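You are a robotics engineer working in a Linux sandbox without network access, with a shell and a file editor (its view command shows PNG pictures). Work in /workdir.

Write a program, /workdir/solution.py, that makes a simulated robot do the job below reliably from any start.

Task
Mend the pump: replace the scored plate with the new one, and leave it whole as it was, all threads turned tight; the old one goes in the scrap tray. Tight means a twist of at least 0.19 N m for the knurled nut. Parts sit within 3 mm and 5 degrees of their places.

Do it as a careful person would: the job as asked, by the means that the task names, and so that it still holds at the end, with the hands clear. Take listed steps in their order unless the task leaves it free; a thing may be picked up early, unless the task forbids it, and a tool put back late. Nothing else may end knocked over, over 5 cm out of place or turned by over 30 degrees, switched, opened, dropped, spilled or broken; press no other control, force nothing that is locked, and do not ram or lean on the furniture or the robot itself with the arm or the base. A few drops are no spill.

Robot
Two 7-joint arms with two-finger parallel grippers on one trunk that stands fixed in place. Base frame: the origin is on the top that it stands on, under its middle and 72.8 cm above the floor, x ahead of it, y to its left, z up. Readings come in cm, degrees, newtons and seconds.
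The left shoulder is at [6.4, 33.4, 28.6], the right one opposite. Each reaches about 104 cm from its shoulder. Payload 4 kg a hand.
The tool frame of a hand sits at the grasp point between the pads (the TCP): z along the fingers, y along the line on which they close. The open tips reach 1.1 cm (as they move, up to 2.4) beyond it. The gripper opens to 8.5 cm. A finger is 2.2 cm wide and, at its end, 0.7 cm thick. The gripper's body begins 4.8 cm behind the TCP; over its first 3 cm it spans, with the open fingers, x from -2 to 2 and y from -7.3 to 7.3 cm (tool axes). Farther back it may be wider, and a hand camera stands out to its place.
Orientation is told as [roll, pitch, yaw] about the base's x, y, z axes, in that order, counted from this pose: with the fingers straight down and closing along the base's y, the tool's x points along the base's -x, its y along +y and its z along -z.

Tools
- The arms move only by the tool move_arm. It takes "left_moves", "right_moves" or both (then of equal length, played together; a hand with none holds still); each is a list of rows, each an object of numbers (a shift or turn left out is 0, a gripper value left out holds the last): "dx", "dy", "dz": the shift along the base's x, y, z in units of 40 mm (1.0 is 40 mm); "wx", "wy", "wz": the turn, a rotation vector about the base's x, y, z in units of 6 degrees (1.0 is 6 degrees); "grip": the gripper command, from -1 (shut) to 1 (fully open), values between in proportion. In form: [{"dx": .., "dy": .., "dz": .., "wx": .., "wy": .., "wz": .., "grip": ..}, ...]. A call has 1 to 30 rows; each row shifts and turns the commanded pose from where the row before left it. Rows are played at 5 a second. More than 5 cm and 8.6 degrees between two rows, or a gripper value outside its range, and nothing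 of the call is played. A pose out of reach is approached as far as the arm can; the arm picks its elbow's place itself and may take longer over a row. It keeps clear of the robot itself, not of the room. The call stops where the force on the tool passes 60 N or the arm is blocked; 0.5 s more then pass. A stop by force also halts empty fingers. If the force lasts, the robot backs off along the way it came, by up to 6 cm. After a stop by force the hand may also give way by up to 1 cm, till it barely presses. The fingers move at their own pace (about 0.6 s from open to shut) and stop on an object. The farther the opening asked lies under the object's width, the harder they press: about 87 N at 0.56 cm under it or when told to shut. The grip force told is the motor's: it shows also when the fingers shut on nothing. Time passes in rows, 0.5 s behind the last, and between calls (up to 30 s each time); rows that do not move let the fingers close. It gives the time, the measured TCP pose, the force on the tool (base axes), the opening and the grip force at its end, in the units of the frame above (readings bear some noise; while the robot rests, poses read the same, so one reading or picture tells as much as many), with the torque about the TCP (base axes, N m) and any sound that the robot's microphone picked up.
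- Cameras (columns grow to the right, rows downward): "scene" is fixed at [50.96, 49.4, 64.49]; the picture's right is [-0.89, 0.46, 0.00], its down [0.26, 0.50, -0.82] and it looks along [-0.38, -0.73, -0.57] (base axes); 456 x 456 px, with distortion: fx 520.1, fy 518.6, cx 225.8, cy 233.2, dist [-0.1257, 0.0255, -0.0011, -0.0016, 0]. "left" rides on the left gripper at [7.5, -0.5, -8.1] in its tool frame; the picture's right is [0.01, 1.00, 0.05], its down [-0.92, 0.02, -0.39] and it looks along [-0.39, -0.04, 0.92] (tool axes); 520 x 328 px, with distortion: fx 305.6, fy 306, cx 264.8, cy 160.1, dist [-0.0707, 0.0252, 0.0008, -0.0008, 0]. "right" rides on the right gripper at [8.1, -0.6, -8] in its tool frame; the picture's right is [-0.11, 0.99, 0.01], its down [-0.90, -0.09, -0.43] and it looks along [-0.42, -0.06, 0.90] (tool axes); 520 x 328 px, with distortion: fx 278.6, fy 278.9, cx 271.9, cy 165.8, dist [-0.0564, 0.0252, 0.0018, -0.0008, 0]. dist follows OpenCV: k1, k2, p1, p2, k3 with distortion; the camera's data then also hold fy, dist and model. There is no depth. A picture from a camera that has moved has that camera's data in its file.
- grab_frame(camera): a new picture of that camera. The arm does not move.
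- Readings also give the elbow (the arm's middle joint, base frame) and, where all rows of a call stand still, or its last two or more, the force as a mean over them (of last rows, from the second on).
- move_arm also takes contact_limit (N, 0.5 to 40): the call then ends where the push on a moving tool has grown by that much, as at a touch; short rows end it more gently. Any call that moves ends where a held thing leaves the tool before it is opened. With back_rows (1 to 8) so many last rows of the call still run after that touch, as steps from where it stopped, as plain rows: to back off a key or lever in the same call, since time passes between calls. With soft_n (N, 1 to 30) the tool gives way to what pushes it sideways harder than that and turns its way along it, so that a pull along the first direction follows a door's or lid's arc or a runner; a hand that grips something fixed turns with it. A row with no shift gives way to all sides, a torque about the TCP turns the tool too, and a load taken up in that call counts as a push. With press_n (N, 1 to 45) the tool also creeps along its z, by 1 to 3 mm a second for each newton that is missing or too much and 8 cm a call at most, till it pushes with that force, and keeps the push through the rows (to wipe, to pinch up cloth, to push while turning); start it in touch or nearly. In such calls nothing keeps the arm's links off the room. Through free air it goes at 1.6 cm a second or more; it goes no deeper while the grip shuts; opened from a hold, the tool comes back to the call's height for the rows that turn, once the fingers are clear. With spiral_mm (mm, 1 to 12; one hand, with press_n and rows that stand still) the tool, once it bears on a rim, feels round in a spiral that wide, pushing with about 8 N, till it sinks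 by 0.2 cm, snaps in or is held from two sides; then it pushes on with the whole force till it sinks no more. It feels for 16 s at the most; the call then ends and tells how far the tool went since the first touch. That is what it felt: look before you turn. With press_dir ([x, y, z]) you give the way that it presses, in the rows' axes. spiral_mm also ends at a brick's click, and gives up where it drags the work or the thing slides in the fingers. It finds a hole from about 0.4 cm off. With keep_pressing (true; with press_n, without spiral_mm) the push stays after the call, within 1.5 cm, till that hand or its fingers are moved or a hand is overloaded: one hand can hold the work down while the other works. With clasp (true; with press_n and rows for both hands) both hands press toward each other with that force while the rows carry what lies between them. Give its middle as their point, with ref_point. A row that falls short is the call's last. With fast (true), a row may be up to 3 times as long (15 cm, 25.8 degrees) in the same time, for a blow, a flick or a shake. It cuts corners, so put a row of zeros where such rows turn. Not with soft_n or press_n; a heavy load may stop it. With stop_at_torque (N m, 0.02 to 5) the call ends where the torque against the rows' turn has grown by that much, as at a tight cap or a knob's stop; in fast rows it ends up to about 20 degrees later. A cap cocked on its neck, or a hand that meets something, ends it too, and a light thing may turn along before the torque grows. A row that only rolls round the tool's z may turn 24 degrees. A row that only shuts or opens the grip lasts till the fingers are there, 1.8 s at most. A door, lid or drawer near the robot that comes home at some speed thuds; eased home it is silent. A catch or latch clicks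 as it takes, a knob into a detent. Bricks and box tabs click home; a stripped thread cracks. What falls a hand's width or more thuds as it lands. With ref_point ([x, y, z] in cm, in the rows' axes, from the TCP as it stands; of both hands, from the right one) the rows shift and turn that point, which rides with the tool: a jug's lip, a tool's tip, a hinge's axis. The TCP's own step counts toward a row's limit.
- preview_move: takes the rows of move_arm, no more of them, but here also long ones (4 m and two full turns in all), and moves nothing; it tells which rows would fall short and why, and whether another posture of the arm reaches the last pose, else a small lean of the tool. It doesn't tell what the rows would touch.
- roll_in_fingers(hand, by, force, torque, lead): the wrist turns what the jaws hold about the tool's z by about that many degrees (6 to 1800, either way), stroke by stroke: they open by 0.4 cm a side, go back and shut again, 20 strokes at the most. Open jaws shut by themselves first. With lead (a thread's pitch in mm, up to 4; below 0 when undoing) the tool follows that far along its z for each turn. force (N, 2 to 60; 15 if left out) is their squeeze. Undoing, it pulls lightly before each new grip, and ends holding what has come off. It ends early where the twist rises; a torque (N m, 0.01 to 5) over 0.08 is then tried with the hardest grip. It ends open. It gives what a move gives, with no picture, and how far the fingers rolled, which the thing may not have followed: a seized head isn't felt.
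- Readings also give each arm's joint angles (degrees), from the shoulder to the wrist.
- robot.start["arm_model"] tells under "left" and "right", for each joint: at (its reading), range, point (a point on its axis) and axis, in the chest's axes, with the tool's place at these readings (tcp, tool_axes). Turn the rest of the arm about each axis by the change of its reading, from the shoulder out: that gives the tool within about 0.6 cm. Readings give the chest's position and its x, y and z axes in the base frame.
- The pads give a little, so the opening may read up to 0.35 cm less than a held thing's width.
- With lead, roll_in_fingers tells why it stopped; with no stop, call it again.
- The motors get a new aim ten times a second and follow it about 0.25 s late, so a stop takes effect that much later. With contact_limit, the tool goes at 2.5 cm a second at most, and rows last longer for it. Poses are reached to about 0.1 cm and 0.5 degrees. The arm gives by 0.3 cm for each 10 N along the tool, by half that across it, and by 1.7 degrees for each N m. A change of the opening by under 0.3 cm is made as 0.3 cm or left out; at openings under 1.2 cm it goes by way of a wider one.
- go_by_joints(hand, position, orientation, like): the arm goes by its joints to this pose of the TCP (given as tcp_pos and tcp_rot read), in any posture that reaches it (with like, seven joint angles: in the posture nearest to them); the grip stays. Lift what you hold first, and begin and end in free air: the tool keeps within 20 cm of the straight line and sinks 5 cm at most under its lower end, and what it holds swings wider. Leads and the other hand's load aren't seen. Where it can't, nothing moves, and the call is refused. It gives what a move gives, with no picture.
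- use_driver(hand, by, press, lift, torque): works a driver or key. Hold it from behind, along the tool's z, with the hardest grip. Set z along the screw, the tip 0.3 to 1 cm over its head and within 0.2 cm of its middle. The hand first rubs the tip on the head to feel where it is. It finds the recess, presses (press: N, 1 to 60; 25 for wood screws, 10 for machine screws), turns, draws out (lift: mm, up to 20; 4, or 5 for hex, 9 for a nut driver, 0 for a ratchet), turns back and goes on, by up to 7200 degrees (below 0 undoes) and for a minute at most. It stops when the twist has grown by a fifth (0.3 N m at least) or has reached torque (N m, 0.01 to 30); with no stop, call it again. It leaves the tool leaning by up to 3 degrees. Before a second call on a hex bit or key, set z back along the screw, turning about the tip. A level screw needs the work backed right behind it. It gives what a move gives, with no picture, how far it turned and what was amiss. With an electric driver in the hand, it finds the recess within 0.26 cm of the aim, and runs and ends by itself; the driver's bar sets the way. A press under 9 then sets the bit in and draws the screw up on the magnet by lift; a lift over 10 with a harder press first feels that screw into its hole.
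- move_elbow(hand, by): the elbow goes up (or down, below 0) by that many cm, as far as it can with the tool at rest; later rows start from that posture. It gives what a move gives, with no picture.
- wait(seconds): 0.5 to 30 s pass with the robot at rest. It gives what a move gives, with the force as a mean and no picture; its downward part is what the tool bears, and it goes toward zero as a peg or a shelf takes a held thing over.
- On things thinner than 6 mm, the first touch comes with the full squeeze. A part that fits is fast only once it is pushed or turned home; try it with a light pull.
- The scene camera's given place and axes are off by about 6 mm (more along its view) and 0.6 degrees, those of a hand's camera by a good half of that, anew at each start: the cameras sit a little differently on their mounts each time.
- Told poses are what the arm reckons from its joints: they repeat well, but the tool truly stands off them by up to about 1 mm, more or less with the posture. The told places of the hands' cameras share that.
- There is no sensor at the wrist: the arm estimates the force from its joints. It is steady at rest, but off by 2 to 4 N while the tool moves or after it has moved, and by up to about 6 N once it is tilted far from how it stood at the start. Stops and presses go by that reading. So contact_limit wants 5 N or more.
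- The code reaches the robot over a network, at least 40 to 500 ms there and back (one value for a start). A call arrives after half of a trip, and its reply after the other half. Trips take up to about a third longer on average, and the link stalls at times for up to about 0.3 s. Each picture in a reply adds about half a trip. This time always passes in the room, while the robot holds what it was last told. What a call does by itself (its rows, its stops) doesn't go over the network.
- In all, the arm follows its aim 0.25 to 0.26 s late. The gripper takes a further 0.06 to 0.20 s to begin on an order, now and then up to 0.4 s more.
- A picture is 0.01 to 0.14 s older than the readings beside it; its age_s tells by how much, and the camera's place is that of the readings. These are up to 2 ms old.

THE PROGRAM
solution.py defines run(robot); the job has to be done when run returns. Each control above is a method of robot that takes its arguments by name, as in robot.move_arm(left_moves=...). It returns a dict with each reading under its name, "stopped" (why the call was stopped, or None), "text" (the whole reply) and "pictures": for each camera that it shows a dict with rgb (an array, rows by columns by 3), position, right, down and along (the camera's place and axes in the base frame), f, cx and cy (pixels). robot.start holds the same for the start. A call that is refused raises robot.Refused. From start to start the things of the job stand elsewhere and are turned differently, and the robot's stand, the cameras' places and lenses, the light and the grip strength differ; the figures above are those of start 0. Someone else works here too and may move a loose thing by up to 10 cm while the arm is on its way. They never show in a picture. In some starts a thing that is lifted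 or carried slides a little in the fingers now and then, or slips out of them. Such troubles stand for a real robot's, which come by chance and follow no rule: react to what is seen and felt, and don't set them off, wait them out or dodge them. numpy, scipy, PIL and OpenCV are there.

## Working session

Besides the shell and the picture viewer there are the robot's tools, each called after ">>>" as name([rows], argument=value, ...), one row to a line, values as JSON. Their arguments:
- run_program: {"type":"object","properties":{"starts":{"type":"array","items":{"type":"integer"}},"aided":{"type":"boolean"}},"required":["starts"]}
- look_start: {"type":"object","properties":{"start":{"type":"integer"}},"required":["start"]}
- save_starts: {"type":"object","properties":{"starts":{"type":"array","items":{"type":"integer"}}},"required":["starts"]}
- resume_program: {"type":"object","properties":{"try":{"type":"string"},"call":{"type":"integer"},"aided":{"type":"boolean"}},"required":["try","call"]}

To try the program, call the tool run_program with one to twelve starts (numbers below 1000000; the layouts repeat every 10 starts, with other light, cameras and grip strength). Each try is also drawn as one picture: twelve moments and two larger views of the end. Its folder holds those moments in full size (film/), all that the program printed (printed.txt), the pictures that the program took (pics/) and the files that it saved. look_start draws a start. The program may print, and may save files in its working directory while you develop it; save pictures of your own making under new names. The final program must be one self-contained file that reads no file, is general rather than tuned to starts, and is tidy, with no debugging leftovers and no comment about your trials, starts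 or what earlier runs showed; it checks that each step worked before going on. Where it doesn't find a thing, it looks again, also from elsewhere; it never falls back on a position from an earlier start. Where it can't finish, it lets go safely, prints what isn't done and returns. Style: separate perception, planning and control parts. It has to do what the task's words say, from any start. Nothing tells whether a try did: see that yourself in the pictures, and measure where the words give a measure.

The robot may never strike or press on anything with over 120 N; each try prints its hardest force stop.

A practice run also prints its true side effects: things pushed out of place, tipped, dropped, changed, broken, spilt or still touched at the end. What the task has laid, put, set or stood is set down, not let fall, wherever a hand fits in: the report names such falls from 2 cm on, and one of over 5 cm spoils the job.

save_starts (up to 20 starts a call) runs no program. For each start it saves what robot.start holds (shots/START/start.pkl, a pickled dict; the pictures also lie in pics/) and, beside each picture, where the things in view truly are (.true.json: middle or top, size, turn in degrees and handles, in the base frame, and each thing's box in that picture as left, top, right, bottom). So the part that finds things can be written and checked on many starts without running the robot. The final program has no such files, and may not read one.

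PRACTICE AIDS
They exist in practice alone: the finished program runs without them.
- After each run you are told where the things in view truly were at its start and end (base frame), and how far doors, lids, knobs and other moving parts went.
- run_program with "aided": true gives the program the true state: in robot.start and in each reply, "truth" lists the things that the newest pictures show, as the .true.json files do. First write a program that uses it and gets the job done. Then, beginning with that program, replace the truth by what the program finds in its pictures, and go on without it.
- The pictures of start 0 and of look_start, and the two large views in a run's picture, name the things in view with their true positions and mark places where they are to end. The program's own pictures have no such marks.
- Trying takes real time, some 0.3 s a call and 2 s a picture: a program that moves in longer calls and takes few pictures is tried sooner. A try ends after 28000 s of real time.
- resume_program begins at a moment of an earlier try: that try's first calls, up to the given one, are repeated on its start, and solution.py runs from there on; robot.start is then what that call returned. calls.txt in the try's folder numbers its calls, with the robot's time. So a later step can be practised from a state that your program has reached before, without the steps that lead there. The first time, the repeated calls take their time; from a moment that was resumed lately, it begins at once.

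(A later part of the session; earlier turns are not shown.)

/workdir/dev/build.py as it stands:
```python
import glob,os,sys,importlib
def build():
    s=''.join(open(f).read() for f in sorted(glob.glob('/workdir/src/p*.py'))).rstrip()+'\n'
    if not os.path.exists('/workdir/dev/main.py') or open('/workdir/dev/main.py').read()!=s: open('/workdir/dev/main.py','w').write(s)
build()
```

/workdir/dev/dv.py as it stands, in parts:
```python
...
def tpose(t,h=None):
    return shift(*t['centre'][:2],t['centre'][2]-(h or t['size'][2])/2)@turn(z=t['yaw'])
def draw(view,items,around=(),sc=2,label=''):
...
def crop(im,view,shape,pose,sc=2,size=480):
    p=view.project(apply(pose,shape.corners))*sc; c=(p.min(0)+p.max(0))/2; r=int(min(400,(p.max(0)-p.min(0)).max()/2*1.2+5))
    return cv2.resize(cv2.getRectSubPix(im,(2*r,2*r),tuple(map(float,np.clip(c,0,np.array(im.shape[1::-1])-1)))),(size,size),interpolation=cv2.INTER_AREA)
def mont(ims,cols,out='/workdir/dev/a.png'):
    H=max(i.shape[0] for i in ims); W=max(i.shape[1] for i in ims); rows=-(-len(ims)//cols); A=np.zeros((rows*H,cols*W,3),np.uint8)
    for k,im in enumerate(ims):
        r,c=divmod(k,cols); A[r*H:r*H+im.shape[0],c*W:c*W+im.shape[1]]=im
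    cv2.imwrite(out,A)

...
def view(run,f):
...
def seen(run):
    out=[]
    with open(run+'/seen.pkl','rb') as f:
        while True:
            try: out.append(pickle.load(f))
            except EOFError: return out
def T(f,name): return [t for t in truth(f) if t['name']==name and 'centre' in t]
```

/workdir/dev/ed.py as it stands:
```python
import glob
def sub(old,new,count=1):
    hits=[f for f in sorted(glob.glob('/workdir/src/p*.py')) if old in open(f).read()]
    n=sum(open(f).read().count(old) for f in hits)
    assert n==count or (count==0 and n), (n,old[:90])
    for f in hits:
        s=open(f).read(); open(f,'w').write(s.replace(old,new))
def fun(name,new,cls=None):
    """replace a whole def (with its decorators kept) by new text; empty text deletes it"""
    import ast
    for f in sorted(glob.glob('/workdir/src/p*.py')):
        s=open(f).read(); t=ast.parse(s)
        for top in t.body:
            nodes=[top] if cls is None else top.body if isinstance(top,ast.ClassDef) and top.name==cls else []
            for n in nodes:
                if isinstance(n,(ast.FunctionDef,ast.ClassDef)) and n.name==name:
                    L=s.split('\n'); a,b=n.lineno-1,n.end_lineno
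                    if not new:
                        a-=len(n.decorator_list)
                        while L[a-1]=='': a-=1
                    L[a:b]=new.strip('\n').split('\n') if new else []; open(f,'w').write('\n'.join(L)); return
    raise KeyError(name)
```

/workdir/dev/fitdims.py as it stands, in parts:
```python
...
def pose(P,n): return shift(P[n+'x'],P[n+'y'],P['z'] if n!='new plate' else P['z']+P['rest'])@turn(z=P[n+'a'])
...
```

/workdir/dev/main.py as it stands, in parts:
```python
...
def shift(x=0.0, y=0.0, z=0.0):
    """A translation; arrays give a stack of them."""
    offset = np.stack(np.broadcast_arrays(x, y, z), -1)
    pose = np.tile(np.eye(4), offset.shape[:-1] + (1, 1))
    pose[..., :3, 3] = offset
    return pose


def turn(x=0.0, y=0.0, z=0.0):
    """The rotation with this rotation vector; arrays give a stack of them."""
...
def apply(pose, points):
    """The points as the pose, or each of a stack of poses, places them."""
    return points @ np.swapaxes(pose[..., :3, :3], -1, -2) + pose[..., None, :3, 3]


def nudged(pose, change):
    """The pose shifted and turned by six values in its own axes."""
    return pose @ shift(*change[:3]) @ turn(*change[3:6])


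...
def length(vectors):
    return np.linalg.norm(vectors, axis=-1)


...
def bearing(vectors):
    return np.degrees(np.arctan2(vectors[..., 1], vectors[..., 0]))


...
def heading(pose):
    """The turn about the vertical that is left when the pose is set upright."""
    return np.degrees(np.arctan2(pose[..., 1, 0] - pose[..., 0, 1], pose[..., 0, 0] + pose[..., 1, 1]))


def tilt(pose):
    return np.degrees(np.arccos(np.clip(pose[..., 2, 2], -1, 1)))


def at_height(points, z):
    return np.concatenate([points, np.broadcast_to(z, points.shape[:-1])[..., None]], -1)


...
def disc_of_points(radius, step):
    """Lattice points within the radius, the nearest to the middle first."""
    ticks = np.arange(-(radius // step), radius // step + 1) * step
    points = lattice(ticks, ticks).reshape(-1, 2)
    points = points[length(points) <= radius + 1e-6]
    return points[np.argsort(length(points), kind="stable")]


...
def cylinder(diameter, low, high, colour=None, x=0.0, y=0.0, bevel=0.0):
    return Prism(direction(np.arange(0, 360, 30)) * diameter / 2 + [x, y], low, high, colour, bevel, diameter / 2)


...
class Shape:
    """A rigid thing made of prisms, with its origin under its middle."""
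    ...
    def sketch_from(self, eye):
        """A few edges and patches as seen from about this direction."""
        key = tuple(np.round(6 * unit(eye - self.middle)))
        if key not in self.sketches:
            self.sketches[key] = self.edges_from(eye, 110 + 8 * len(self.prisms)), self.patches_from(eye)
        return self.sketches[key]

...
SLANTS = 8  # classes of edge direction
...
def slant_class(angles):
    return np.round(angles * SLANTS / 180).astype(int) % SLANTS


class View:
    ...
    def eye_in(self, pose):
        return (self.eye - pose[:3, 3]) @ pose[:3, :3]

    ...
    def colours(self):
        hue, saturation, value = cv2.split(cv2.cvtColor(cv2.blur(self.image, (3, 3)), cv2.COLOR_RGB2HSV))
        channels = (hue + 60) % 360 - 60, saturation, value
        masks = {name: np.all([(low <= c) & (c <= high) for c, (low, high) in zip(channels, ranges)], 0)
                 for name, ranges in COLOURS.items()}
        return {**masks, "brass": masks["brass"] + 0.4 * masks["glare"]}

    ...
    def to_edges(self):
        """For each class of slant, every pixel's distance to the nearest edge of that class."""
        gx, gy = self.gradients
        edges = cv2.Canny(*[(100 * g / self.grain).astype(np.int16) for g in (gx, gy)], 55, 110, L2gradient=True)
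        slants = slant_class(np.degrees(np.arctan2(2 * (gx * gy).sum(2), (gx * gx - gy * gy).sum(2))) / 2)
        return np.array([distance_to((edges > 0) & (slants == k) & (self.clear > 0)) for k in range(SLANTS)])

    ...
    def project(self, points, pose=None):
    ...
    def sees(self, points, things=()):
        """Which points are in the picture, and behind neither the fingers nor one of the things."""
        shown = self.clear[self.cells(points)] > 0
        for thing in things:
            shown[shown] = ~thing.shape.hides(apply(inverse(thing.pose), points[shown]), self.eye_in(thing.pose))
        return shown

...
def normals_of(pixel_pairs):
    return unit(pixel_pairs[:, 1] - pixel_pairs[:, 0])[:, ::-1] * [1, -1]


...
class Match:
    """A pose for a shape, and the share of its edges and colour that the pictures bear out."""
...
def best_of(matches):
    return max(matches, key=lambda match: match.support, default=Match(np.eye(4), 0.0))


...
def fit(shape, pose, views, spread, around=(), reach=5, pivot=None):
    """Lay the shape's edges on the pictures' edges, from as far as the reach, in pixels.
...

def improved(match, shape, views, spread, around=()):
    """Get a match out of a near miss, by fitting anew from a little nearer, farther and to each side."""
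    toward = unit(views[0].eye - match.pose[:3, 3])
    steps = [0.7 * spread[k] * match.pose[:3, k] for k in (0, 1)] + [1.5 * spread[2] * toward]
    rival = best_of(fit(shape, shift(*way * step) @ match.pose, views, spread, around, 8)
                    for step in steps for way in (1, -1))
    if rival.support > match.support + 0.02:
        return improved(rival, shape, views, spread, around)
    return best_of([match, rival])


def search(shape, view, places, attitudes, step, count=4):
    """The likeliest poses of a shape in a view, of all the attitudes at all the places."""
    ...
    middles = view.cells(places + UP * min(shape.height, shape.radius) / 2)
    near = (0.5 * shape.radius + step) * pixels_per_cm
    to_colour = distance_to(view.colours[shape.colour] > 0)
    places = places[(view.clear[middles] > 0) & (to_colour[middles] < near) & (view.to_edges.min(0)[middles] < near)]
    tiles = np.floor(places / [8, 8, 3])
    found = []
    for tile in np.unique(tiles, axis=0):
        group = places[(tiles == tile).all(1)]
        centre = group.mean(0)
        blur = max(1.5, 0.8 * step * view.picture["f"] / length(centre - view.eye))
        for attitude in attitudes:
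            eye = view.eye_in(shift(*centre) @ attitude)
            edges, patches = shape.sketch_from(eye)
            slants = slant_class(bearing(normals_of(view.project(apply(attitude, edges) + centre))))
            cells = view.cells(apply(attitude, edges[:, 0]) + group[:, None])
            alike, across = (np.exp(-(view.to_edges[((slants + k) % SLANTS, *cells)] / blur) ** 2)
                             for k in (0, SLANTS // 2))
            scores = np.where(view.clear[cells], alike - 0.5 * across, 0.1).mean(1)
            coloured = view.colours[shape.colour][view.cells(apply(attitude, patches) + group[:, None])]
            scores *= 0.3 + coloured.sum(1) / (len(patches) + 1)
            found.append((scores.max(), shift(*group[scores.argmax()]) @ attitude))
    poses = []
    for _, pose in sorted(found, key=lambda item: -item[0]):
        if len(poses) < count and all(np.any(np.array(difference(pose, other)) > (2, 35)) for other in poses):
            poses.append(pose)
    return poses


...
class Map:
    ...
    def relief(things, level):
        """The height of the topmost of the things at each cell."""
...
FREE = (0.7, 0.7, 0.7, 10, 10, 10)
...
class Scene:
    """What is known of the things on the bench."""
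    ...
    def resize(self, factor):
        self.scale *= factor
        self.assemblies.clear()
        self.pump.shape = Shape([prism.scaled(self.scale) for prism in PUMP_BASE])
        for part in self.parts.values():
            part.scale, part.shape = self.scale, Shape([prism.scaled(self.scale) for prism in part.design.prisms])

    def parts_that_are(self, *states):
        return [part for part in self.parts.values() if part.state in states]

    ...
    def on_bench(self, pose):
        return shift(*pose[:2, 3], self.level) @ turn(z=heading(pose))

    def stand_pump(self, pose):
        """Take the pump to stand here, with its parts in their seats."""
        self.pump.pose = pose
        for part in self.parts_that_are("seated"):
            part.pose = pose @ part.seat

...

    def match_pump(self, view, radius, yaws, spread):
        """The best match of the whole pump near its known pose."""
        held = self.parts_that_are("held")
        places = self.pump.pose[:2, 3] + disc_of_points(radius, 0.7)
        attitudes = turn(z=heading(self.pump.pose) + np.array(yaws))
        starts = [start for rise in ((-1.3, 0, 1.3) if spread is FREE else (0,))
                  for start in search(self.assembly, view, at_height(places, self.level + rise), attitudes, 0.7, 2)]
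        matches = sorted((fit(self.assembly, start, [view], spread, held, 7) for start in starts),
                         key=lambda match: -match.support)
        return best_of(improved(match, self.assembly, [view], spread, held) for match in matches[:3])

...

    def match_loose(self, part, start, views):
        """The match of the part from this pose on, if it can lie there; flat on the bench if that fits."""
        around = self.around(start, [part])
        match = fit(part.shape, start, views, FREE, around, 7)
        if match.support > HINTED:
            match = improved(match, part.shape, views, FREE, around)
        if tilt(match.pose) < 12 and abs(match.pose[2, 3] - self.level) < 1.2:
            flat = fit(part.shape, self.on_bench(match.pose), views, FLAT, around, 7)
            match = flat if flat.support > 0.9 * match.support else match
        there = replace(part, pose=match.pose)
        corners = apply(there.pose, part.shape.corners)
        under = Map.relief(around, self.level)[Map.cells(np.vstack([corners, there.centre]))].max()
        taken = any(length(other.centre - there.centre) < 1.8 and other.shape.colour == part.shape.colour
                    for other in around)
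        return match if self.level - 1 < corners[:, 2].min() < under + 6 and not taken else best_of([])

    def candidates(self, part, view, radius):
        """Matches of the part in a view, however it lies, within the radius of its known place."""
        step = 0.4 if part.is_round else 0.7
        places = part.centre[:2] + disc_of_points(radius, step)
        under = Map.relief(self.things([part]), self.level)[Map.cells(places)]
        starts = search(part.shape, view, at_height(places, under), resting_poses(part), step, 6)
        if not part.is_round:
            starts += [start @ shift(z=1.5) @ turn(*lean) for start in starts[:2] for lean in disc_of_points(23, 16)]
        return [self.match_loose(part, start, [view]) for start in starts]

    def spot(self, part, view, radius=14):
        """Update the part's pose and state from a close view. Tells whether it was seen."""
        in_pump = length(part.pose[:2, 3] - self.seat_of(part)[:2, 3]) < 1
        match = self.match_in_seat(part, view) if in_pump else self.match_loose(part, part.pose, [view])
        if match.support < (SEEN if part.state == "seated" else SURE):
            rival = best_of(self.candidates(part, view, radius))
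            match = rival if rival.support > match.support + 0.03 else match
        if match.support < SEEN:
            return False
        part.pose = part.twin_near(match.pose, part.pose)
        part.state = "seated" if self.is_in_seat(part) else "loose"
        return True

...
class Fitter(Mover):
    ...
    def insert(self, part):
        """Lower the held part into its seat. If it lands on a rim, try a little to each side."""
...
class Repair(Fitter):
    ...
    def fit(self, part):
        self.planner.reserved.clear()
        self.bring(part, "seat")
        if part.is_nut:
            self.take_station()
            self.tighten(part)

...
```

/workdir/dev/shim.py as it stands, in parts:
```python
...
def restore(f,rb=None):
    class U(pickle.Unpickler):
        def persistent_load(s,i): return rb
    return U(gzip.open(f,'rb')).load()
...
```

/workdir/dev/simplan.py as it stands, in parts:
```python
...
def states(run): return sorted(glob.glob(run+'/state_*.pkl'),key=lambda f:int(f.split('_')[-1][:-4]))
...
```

View /workdir/dev/a.png

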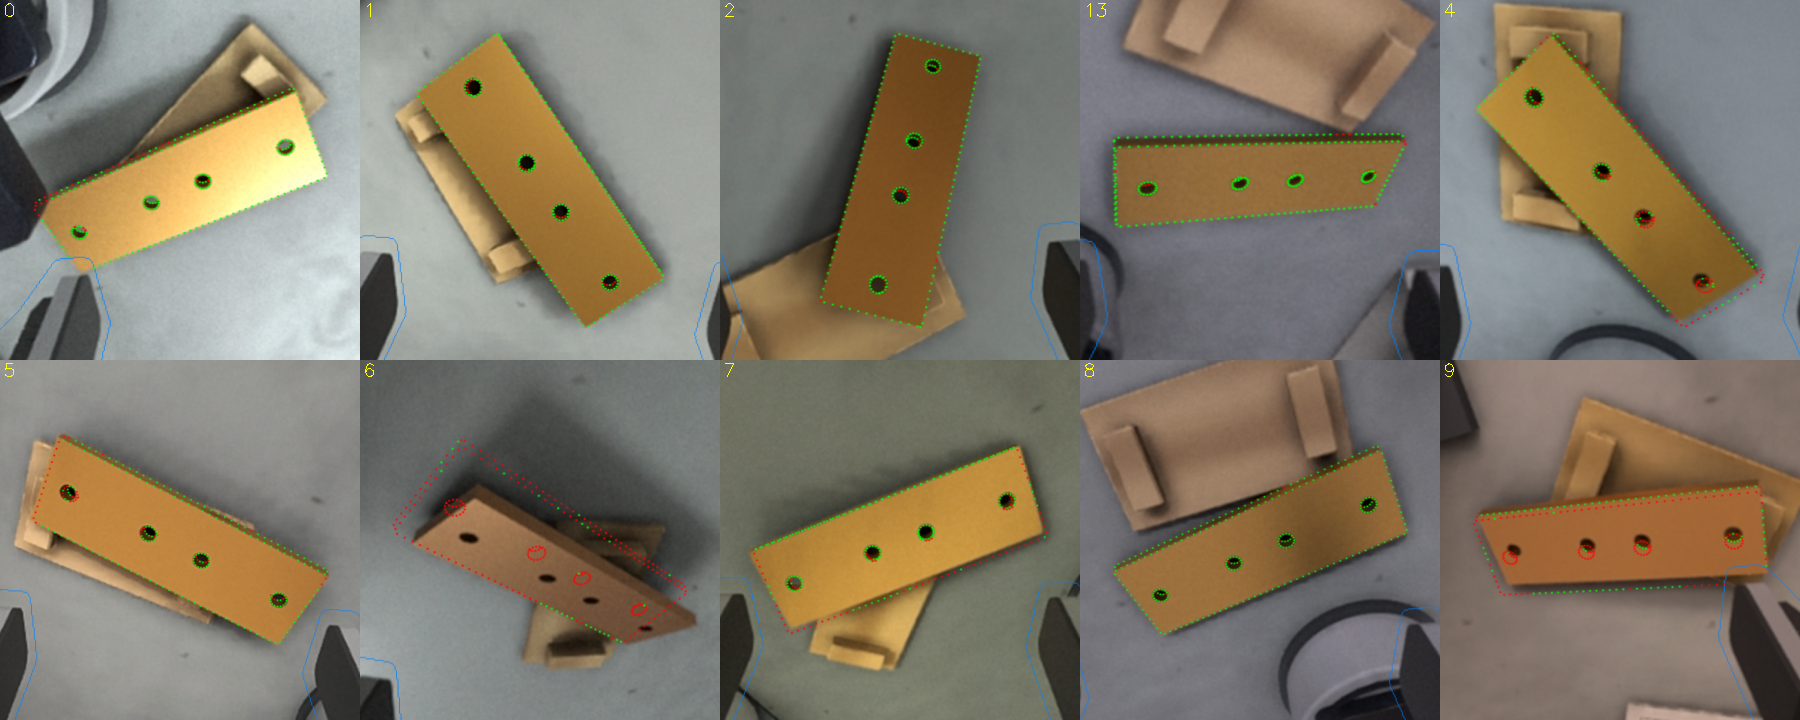

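```bash
cd /workdir; python - <<'EOF'
import sys; sys.path.insert(0,'/workdir/dev')
from ed import *
fun('improved','''
def likeness(shape, view, poses, typical, blur):
    """How well each of many poses, all much like the typical one, lays the shape on like edges and on its colour."""
    edges, patches = shape.sketch_from(view.eye_in(typical))
    slants = slant_class(bearing(normals_of(view.project(apply(typical, edges)))))
    cells = view.cells(apply(poses, edges[:, 0]))
    blur = max(1.5, blur * view.picture["f"] / length(typical[:3, 3] - view.eye))
    alike, across = (np.exp(-(view.to_edges[((slants + k) % SLANTS, *cells)] / blur) ** 2) for k in (0, SLANTS // 2))
    coloured = view.colours[shape.colour][view.cells(apply(poses, patches))]
    return np.where(view.clear[cells], alike - 0.5 * across, 0.1).mean(1) * (0.3 + coloured.sum(1) / (len(patches) + 1))


def improved(match, shape, view, spread, around=()):
    """Get a match out of a near miss: narrow a cloud of poses down to the likeliest, and fit anew from there."""
    chance = np.random.default_rng(0)
    pivot = match.pose @ shift(*shape.middle)
    spread = np.array(spread, float)
    rivals = [match]
    for _ in range(3):
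        middle, deviations = 0.7 * spread * chance.standard_normal(6), np.diag(spread)
        for blur in np.geomspace(0.6, 0.1, 12):
            changes = np.vstack([middle, middle + chance.standard_normal((150, len(deviations))) @ deviations])
            poses = nudged(pivot, changes.T) @ shift(*-shape.middle)
            best = np.argsort(-likeness(shape, view, poses, poses[0], blur))[:16]
            deviations = np.vstack([(changes[best] - middle) / 4, 0.2 * blur * np.diag(spread)])
            middle = changes[best].mean(0)
        rivals.append(fit(shape, poses[best[0]], [view], spread, around))
    best = best_of(rivals)
    return improved(best, shape, view, spread, around) if best.support > match.support + 0.03 else best
''')
sub('''        centre = group.mean(0)
        blur = max(1.5, 0.8 * step * view.picture["f"] / length(centre - view.eye))
        for attitude in attitudes:
            eye = view.eye_in(shift(*centre) @ attitude)
            edges, patches = shape.sketch_from(eye)
            slants = slant_class(bearing(normals_of(view.project(apply(attitude, edges) + centre))))
            cells = view.cells(apply(attitude, edges[:, 0]) + group[:, None])
            alike, across = (np.exp(-(view.to_edges[((slants + k) % SLANTS, *cells)] / blur) ** 2)
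                             for k in (0, SLANTS // 2))
            scores = np.where(view.clear[cells], alike - 0.5 * across, 0.1).mean(1)
            coloured = view.colours[shape.colour][view.cells(apply(attitude, patches) + group[:, None])]
            scores *= 0.3 + coloured.sum(1) / (len(patches) + 1)
            found.append((scores.max(), shift(*group[scores.argmax()]) @ attitude))
''','''        for attitude in attitudes:
            poses = shift(*group.T) @ attitude
            scores = likeness(shape, view, poses, shift(*group.mean(0)) @ attitude, 0.8 * step)
            found.append((scores.max(), poses[scores.argmax()]))
''')
fun('match_pump','''
    def match_pump(self, view, radius, yaws, spread):
        """The best match of the whole pump near its known pose."""
        held = self.parts_that_are("held")
        places = at_height(self.pump.pose[:2, 3] + disc_of_points(radius, 0.7), self.level)
        starts = search(self.assembly, view, places, turn(z=heading(self.pump.pose) + np.array(yaws)), 0.7, 2)
        return best_of(improved(Match(start, 0), self.assembly, view, spread, held) for start in starts)
''','Scene')
sub("match = improved(match, part.shape, views, FREE, around)","match = improved(match, part.shape, views[0], FREE, around)")
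EOF
cat > /tmp/a.py <<'EOF'
import sys; sys.path.insert(0,'/workdir/dev')
from dv import *
rng=np.random.default_rng(1)
for s in (0,1,2,13,4,5,6,7,8,9):
    run=f'runs/016_start{s}'; e=[x for x in seen(run) if x[1]=='new plate'][0]; v=view(run,e[0]); sc=Scene(); sc.resize(e[3]); p=sc.parts['new plate']; t=T(v.f,'new plate')[0]; o=[]; t0=time.time()
    for k in range(6):
        st=shift(*rng.uniform(-1,1,3))@tpose(t,0.6)@turn(z=rng.uniform(-5,5)); m=improved(Match(st,0),p.shape,v,FREE); o.append(f"{m.support:.2f}/{tilt(m.pose):.0f}")
    print(s,t['tilt'],*o,f"{(time.time()-t0)/6:.1f}s")
run='runs/015_start0'; sc=Scene(); sc.level=-0.8; sc.stand_pump(shift(20.56,-23.2,-.8)@turn(z=94.8)); S=[]
for n in (47,58,71,75,79,82,87):
    v=view(run,n); t=time.time(); m=sc.match_pump(v,3,(-5,0,5),FREE); print(round(m.support,2),round(time.time()-t,1),end='; ')
EOF
python /tmp/a.py
```

```text
0 0 0.81/1 0.81/1 0.81/1 0.80/1 0.80/1 0.81/1 0.2s
1 21 0.85/21 0.85/21 0.85/21 0.85/21 0.85/21 0.85/21 0.2s
2 9 0.86/9 0.86/9 0.86/9 0.86/9 0.86/9 0.86/9 0.1s
13 0 0.83/0 0.84/0 0.83/0 0.83/0 0.83/0 0.83/0 0.2s
4 9 0.75/10 0.75/10 0.75/10 0.75/10 0.75/10 0.75/10 0.2s
5 0 0.84/0 0.84/0 0.84/0 0.84/0 0.84/0 0.84/0 0.2s
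6 24 0.83/24 0.83/24 0.82/24 0.83/24 0.82/24 0.83/24 0.2s
7 12 0.71/12 0.71/12 0.71/12 0.71/12 0.71/12 0.71/12 0.2s
8 4 0.87/4 0.87/4 0.87/4 0.87/4 0.87/4 0.56/4 0.2s
9 13 0.85/13 0.85/13 0.85/13 0.85/13 0.85/13 0.85/13 0.2s
0.65 1.0; 0.63 1.5; 0.7 2.1; 0.67 0.8; 0.63 0.9; 0.62 0.8; 0.68 2.0; 
```

```bash
cd /workdir; python - <<'EOF'
import sys; sys.path.insert(0,'/workdir/dev')
from ed import *
fun('match_loose','''
    def match_loose(self, part, start, view):
        """The match of the part from this pose on, if it can lie there; flat on the bench if that fits."""
        around = self.around(start, [part])
        match = improved(fit(part.shape, start, [view], FREE, around), part.shape, view, FREE, around)
        if tilt(match.pose) < 12 and abs(match.pose[2, 3] - self.level) < 1.2:
            ray = match.pose[:3, 3] - view.eye
            foot = shift(*ray * (self.level - match.pose[2, 3]) / ray[2]) @ match.pose
            flat = fit(part.shape, self.on_bench(foot), [view], FLAT, around)
            match = flat if flat.support > 0.9 * match.support else match
        there = replace(part, pose=match.pose)
        corners = apply(there.pose, part.shape.corners)
        under = Map.relief(around, self.level)[Map.cells(np.vstack([corners, there.centre]))].max()
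        taken = any(length(other.centre - there.centre) < 1.8 and other.shape.colour == part.shape.colour
                    for other in around)
        return match if self.level - 1 < corners[:, 2].min() < under + 6 and not taken else best_of([])
''','Scene')
sub('''        if not part.is_round:
            starts += [start @ shift(z=1.5) @ turn(*lean) for start in starts[:2] for lean in disc_of_points(23, 16)]
        return [self.match_loose(part, start, [view]) for start in starts]''','''        return [self.match_loose(part, start, view) for start in starts]''')
sub("self.match_loose(part, part.pose, [view])","self.match_loose(part, part.pose, view)")
EOF
tail -22 runs/016_start6/log.txt | cut -c1-160 | head -12; python dev/simplan.py 016 0 1 2 13 4 5 7 8 9 | tail -3
```

```text
    106_left.png tray True (17.26,8.84,0.02 h76.0 t0.0) [21.44 11.84  6.8 ] [{'name': 'scrap tray', 'top': [17.1, 8.7, 0.3], 'size': [20.9, 11.2], 'yaw': -103.0
  find new plate
  look_at [  0.63 -43.5    0.33] 22
MISHAP #85 the arm has no way to where it is needed
    plan station Move(27,left,None,(14.25,-16.04,0.02 h-83.2 t0.0)) 0.2s
  find_tray
  look_at [17.26  8.84  3.42] 32
      #87 214.7 l 2  [21.03 10.72 24.6 ] [  -0.1   -0.3 -134.7] F [0. 0. 1.] Mz 0.04 w 8.53 0.0 q [  74   -2   19  120    0   61 -101]   
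    109_left.png tray True (17.16,8.86,0.02 h76.0 t0.0) [21.44 11.84  6.8 ] [{'name': 'scrap tray', 'top': [17.1, 8.7, 0.3], 'size': [20.9, 11.2], 'yaw': -103.0
  find new plate
  look_at [  0.63 -43.5    0.33] 22
MISHAP #88 the arm has no way to where it is needed
7 station 23 left d=[1.5 0. ] coup:l13 firs:l11 seco:l13 cove:l18 seal:l14 idle:l16 driv:l20 gear:l16 scor:l30(20,20) new:l7(24,0) gear:l0 driv:l0 idle:l0 seal:l0 cove:l0 seco:l0 firs:l0 coup:l0 4s
8 station 0 left d=[0. 0.] coup:l9 firs:l10 seco:l13 cove:l28 seal:l19 idle:l13 driv:l16 gear:l19 scor:r60(25,25) new:INF gear:l25 driv:l0 idle:l0 seal:l0 cove:l5 seco:l0 firs:l0 coup:l0 4s
9 station 0 right d=[0. 0.] coup:r9 firs:r11 seco:r12 cove:r19 seal:r17 idle:r17 driv:r19 gear:r9 scor:r0 new:l27(8,0) gear:l0 driv:l0 idle:l0 seal:r25 cove:r1 seco:r0 firs:r0 coup:r0 5s
```

View /workdir/dev/a.png

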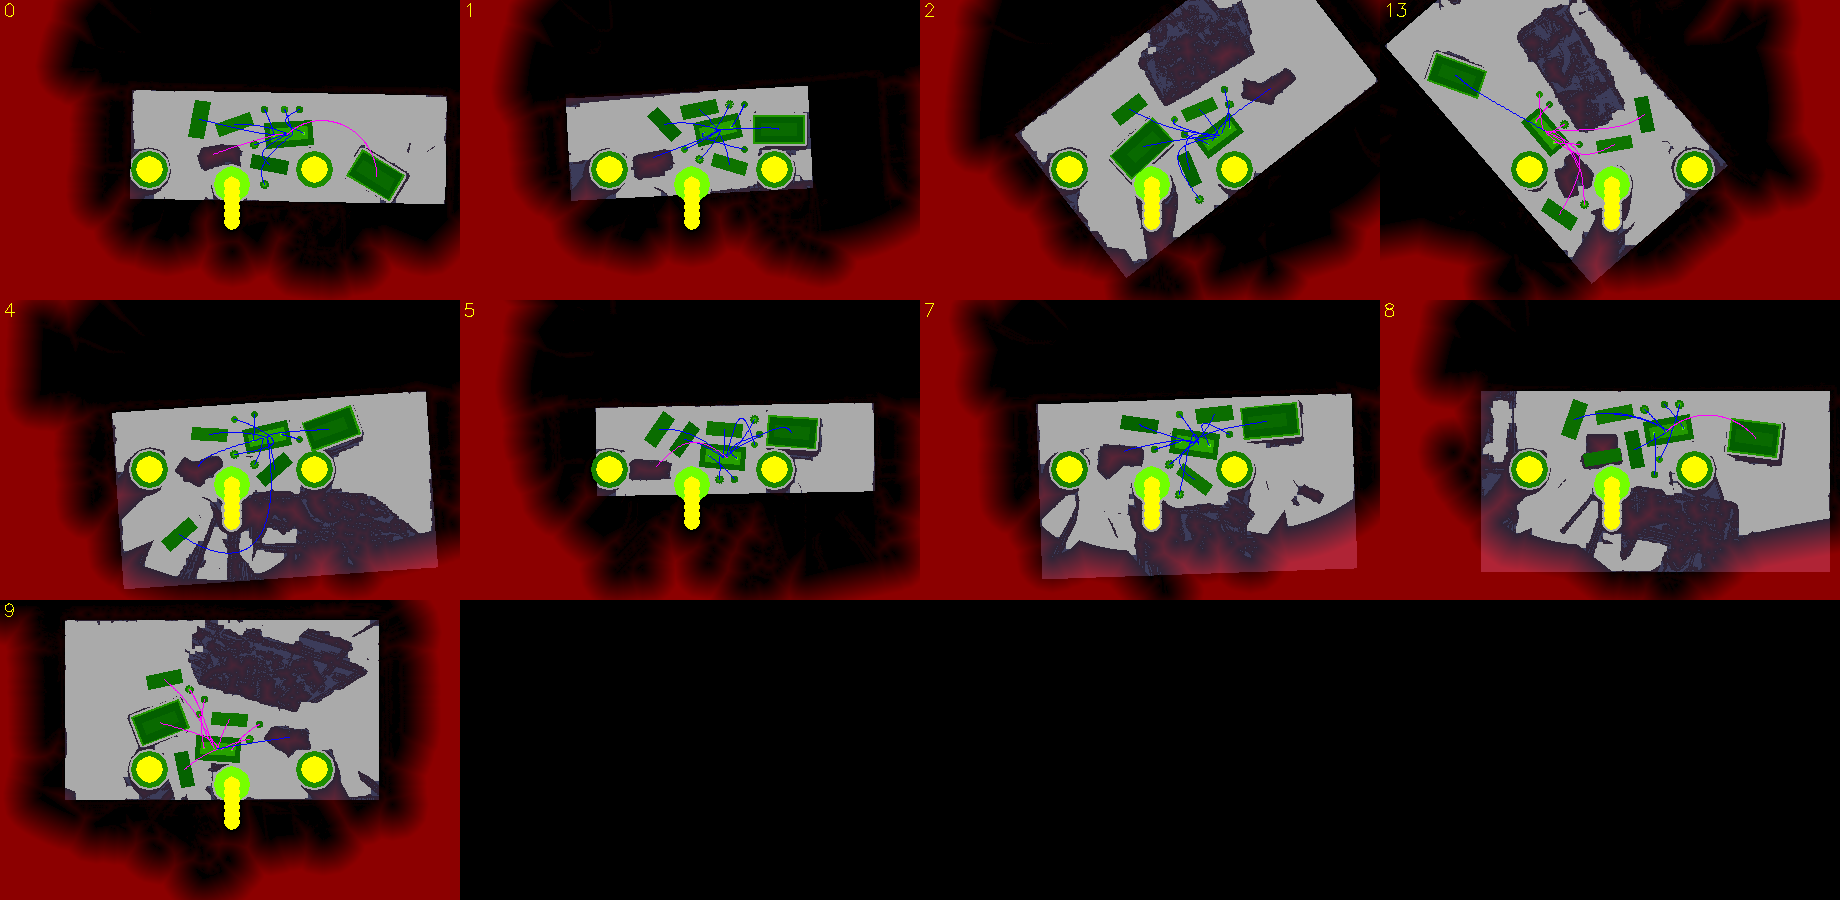

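```bash
cd /workdir; cat > /tmp/a.py <<'EOF'
import sys; sys.path.insert(0,'/workdir/dev')
from dv import *
from simplan import states
ims=[]
for s in (0,8,5,9,13):
    run=f'runs/016_start{s}'; rep=shim.restore(states(run)[2]); L=rep.scene.level
    c=[]
    for f in sorted(glob.glob(run+'/pics/*.png')):
        if not os.path.exists(f[:-4]+'.pk'): continue
        v=view(run,f); v.pose=v.told_pose@rep.arms[f[:-4].split('_')[-1]].correction
        if v.sees(np.array([[0,0,5.],[3,0,0],[0,0,10]])).all(): c.append((length(v.eye),v))
    for d,v in sorted(c,key=lambda x:x[0])[:2]:
        im=draw(v,[],sc=2)
        for pr in eval(sys.argv[1]):
            for z in (pr.low,pr.high): cv2.polylines(im,[(v.project(at_height(pr.outline,z))*2).astype(np.int32)],True,(0,255,0) if z==pr.low else (0,0,255),1)
        ims.append(crop(im,v,Shape([cylinder(14,0,12,'grey')]),np.eye(4),size=360))
mont(ims,5)
EOF
python /tmp/a.py "[cylinder(10,0,3),cylinder(10,8,11)]"
```

```text
(no output)
```

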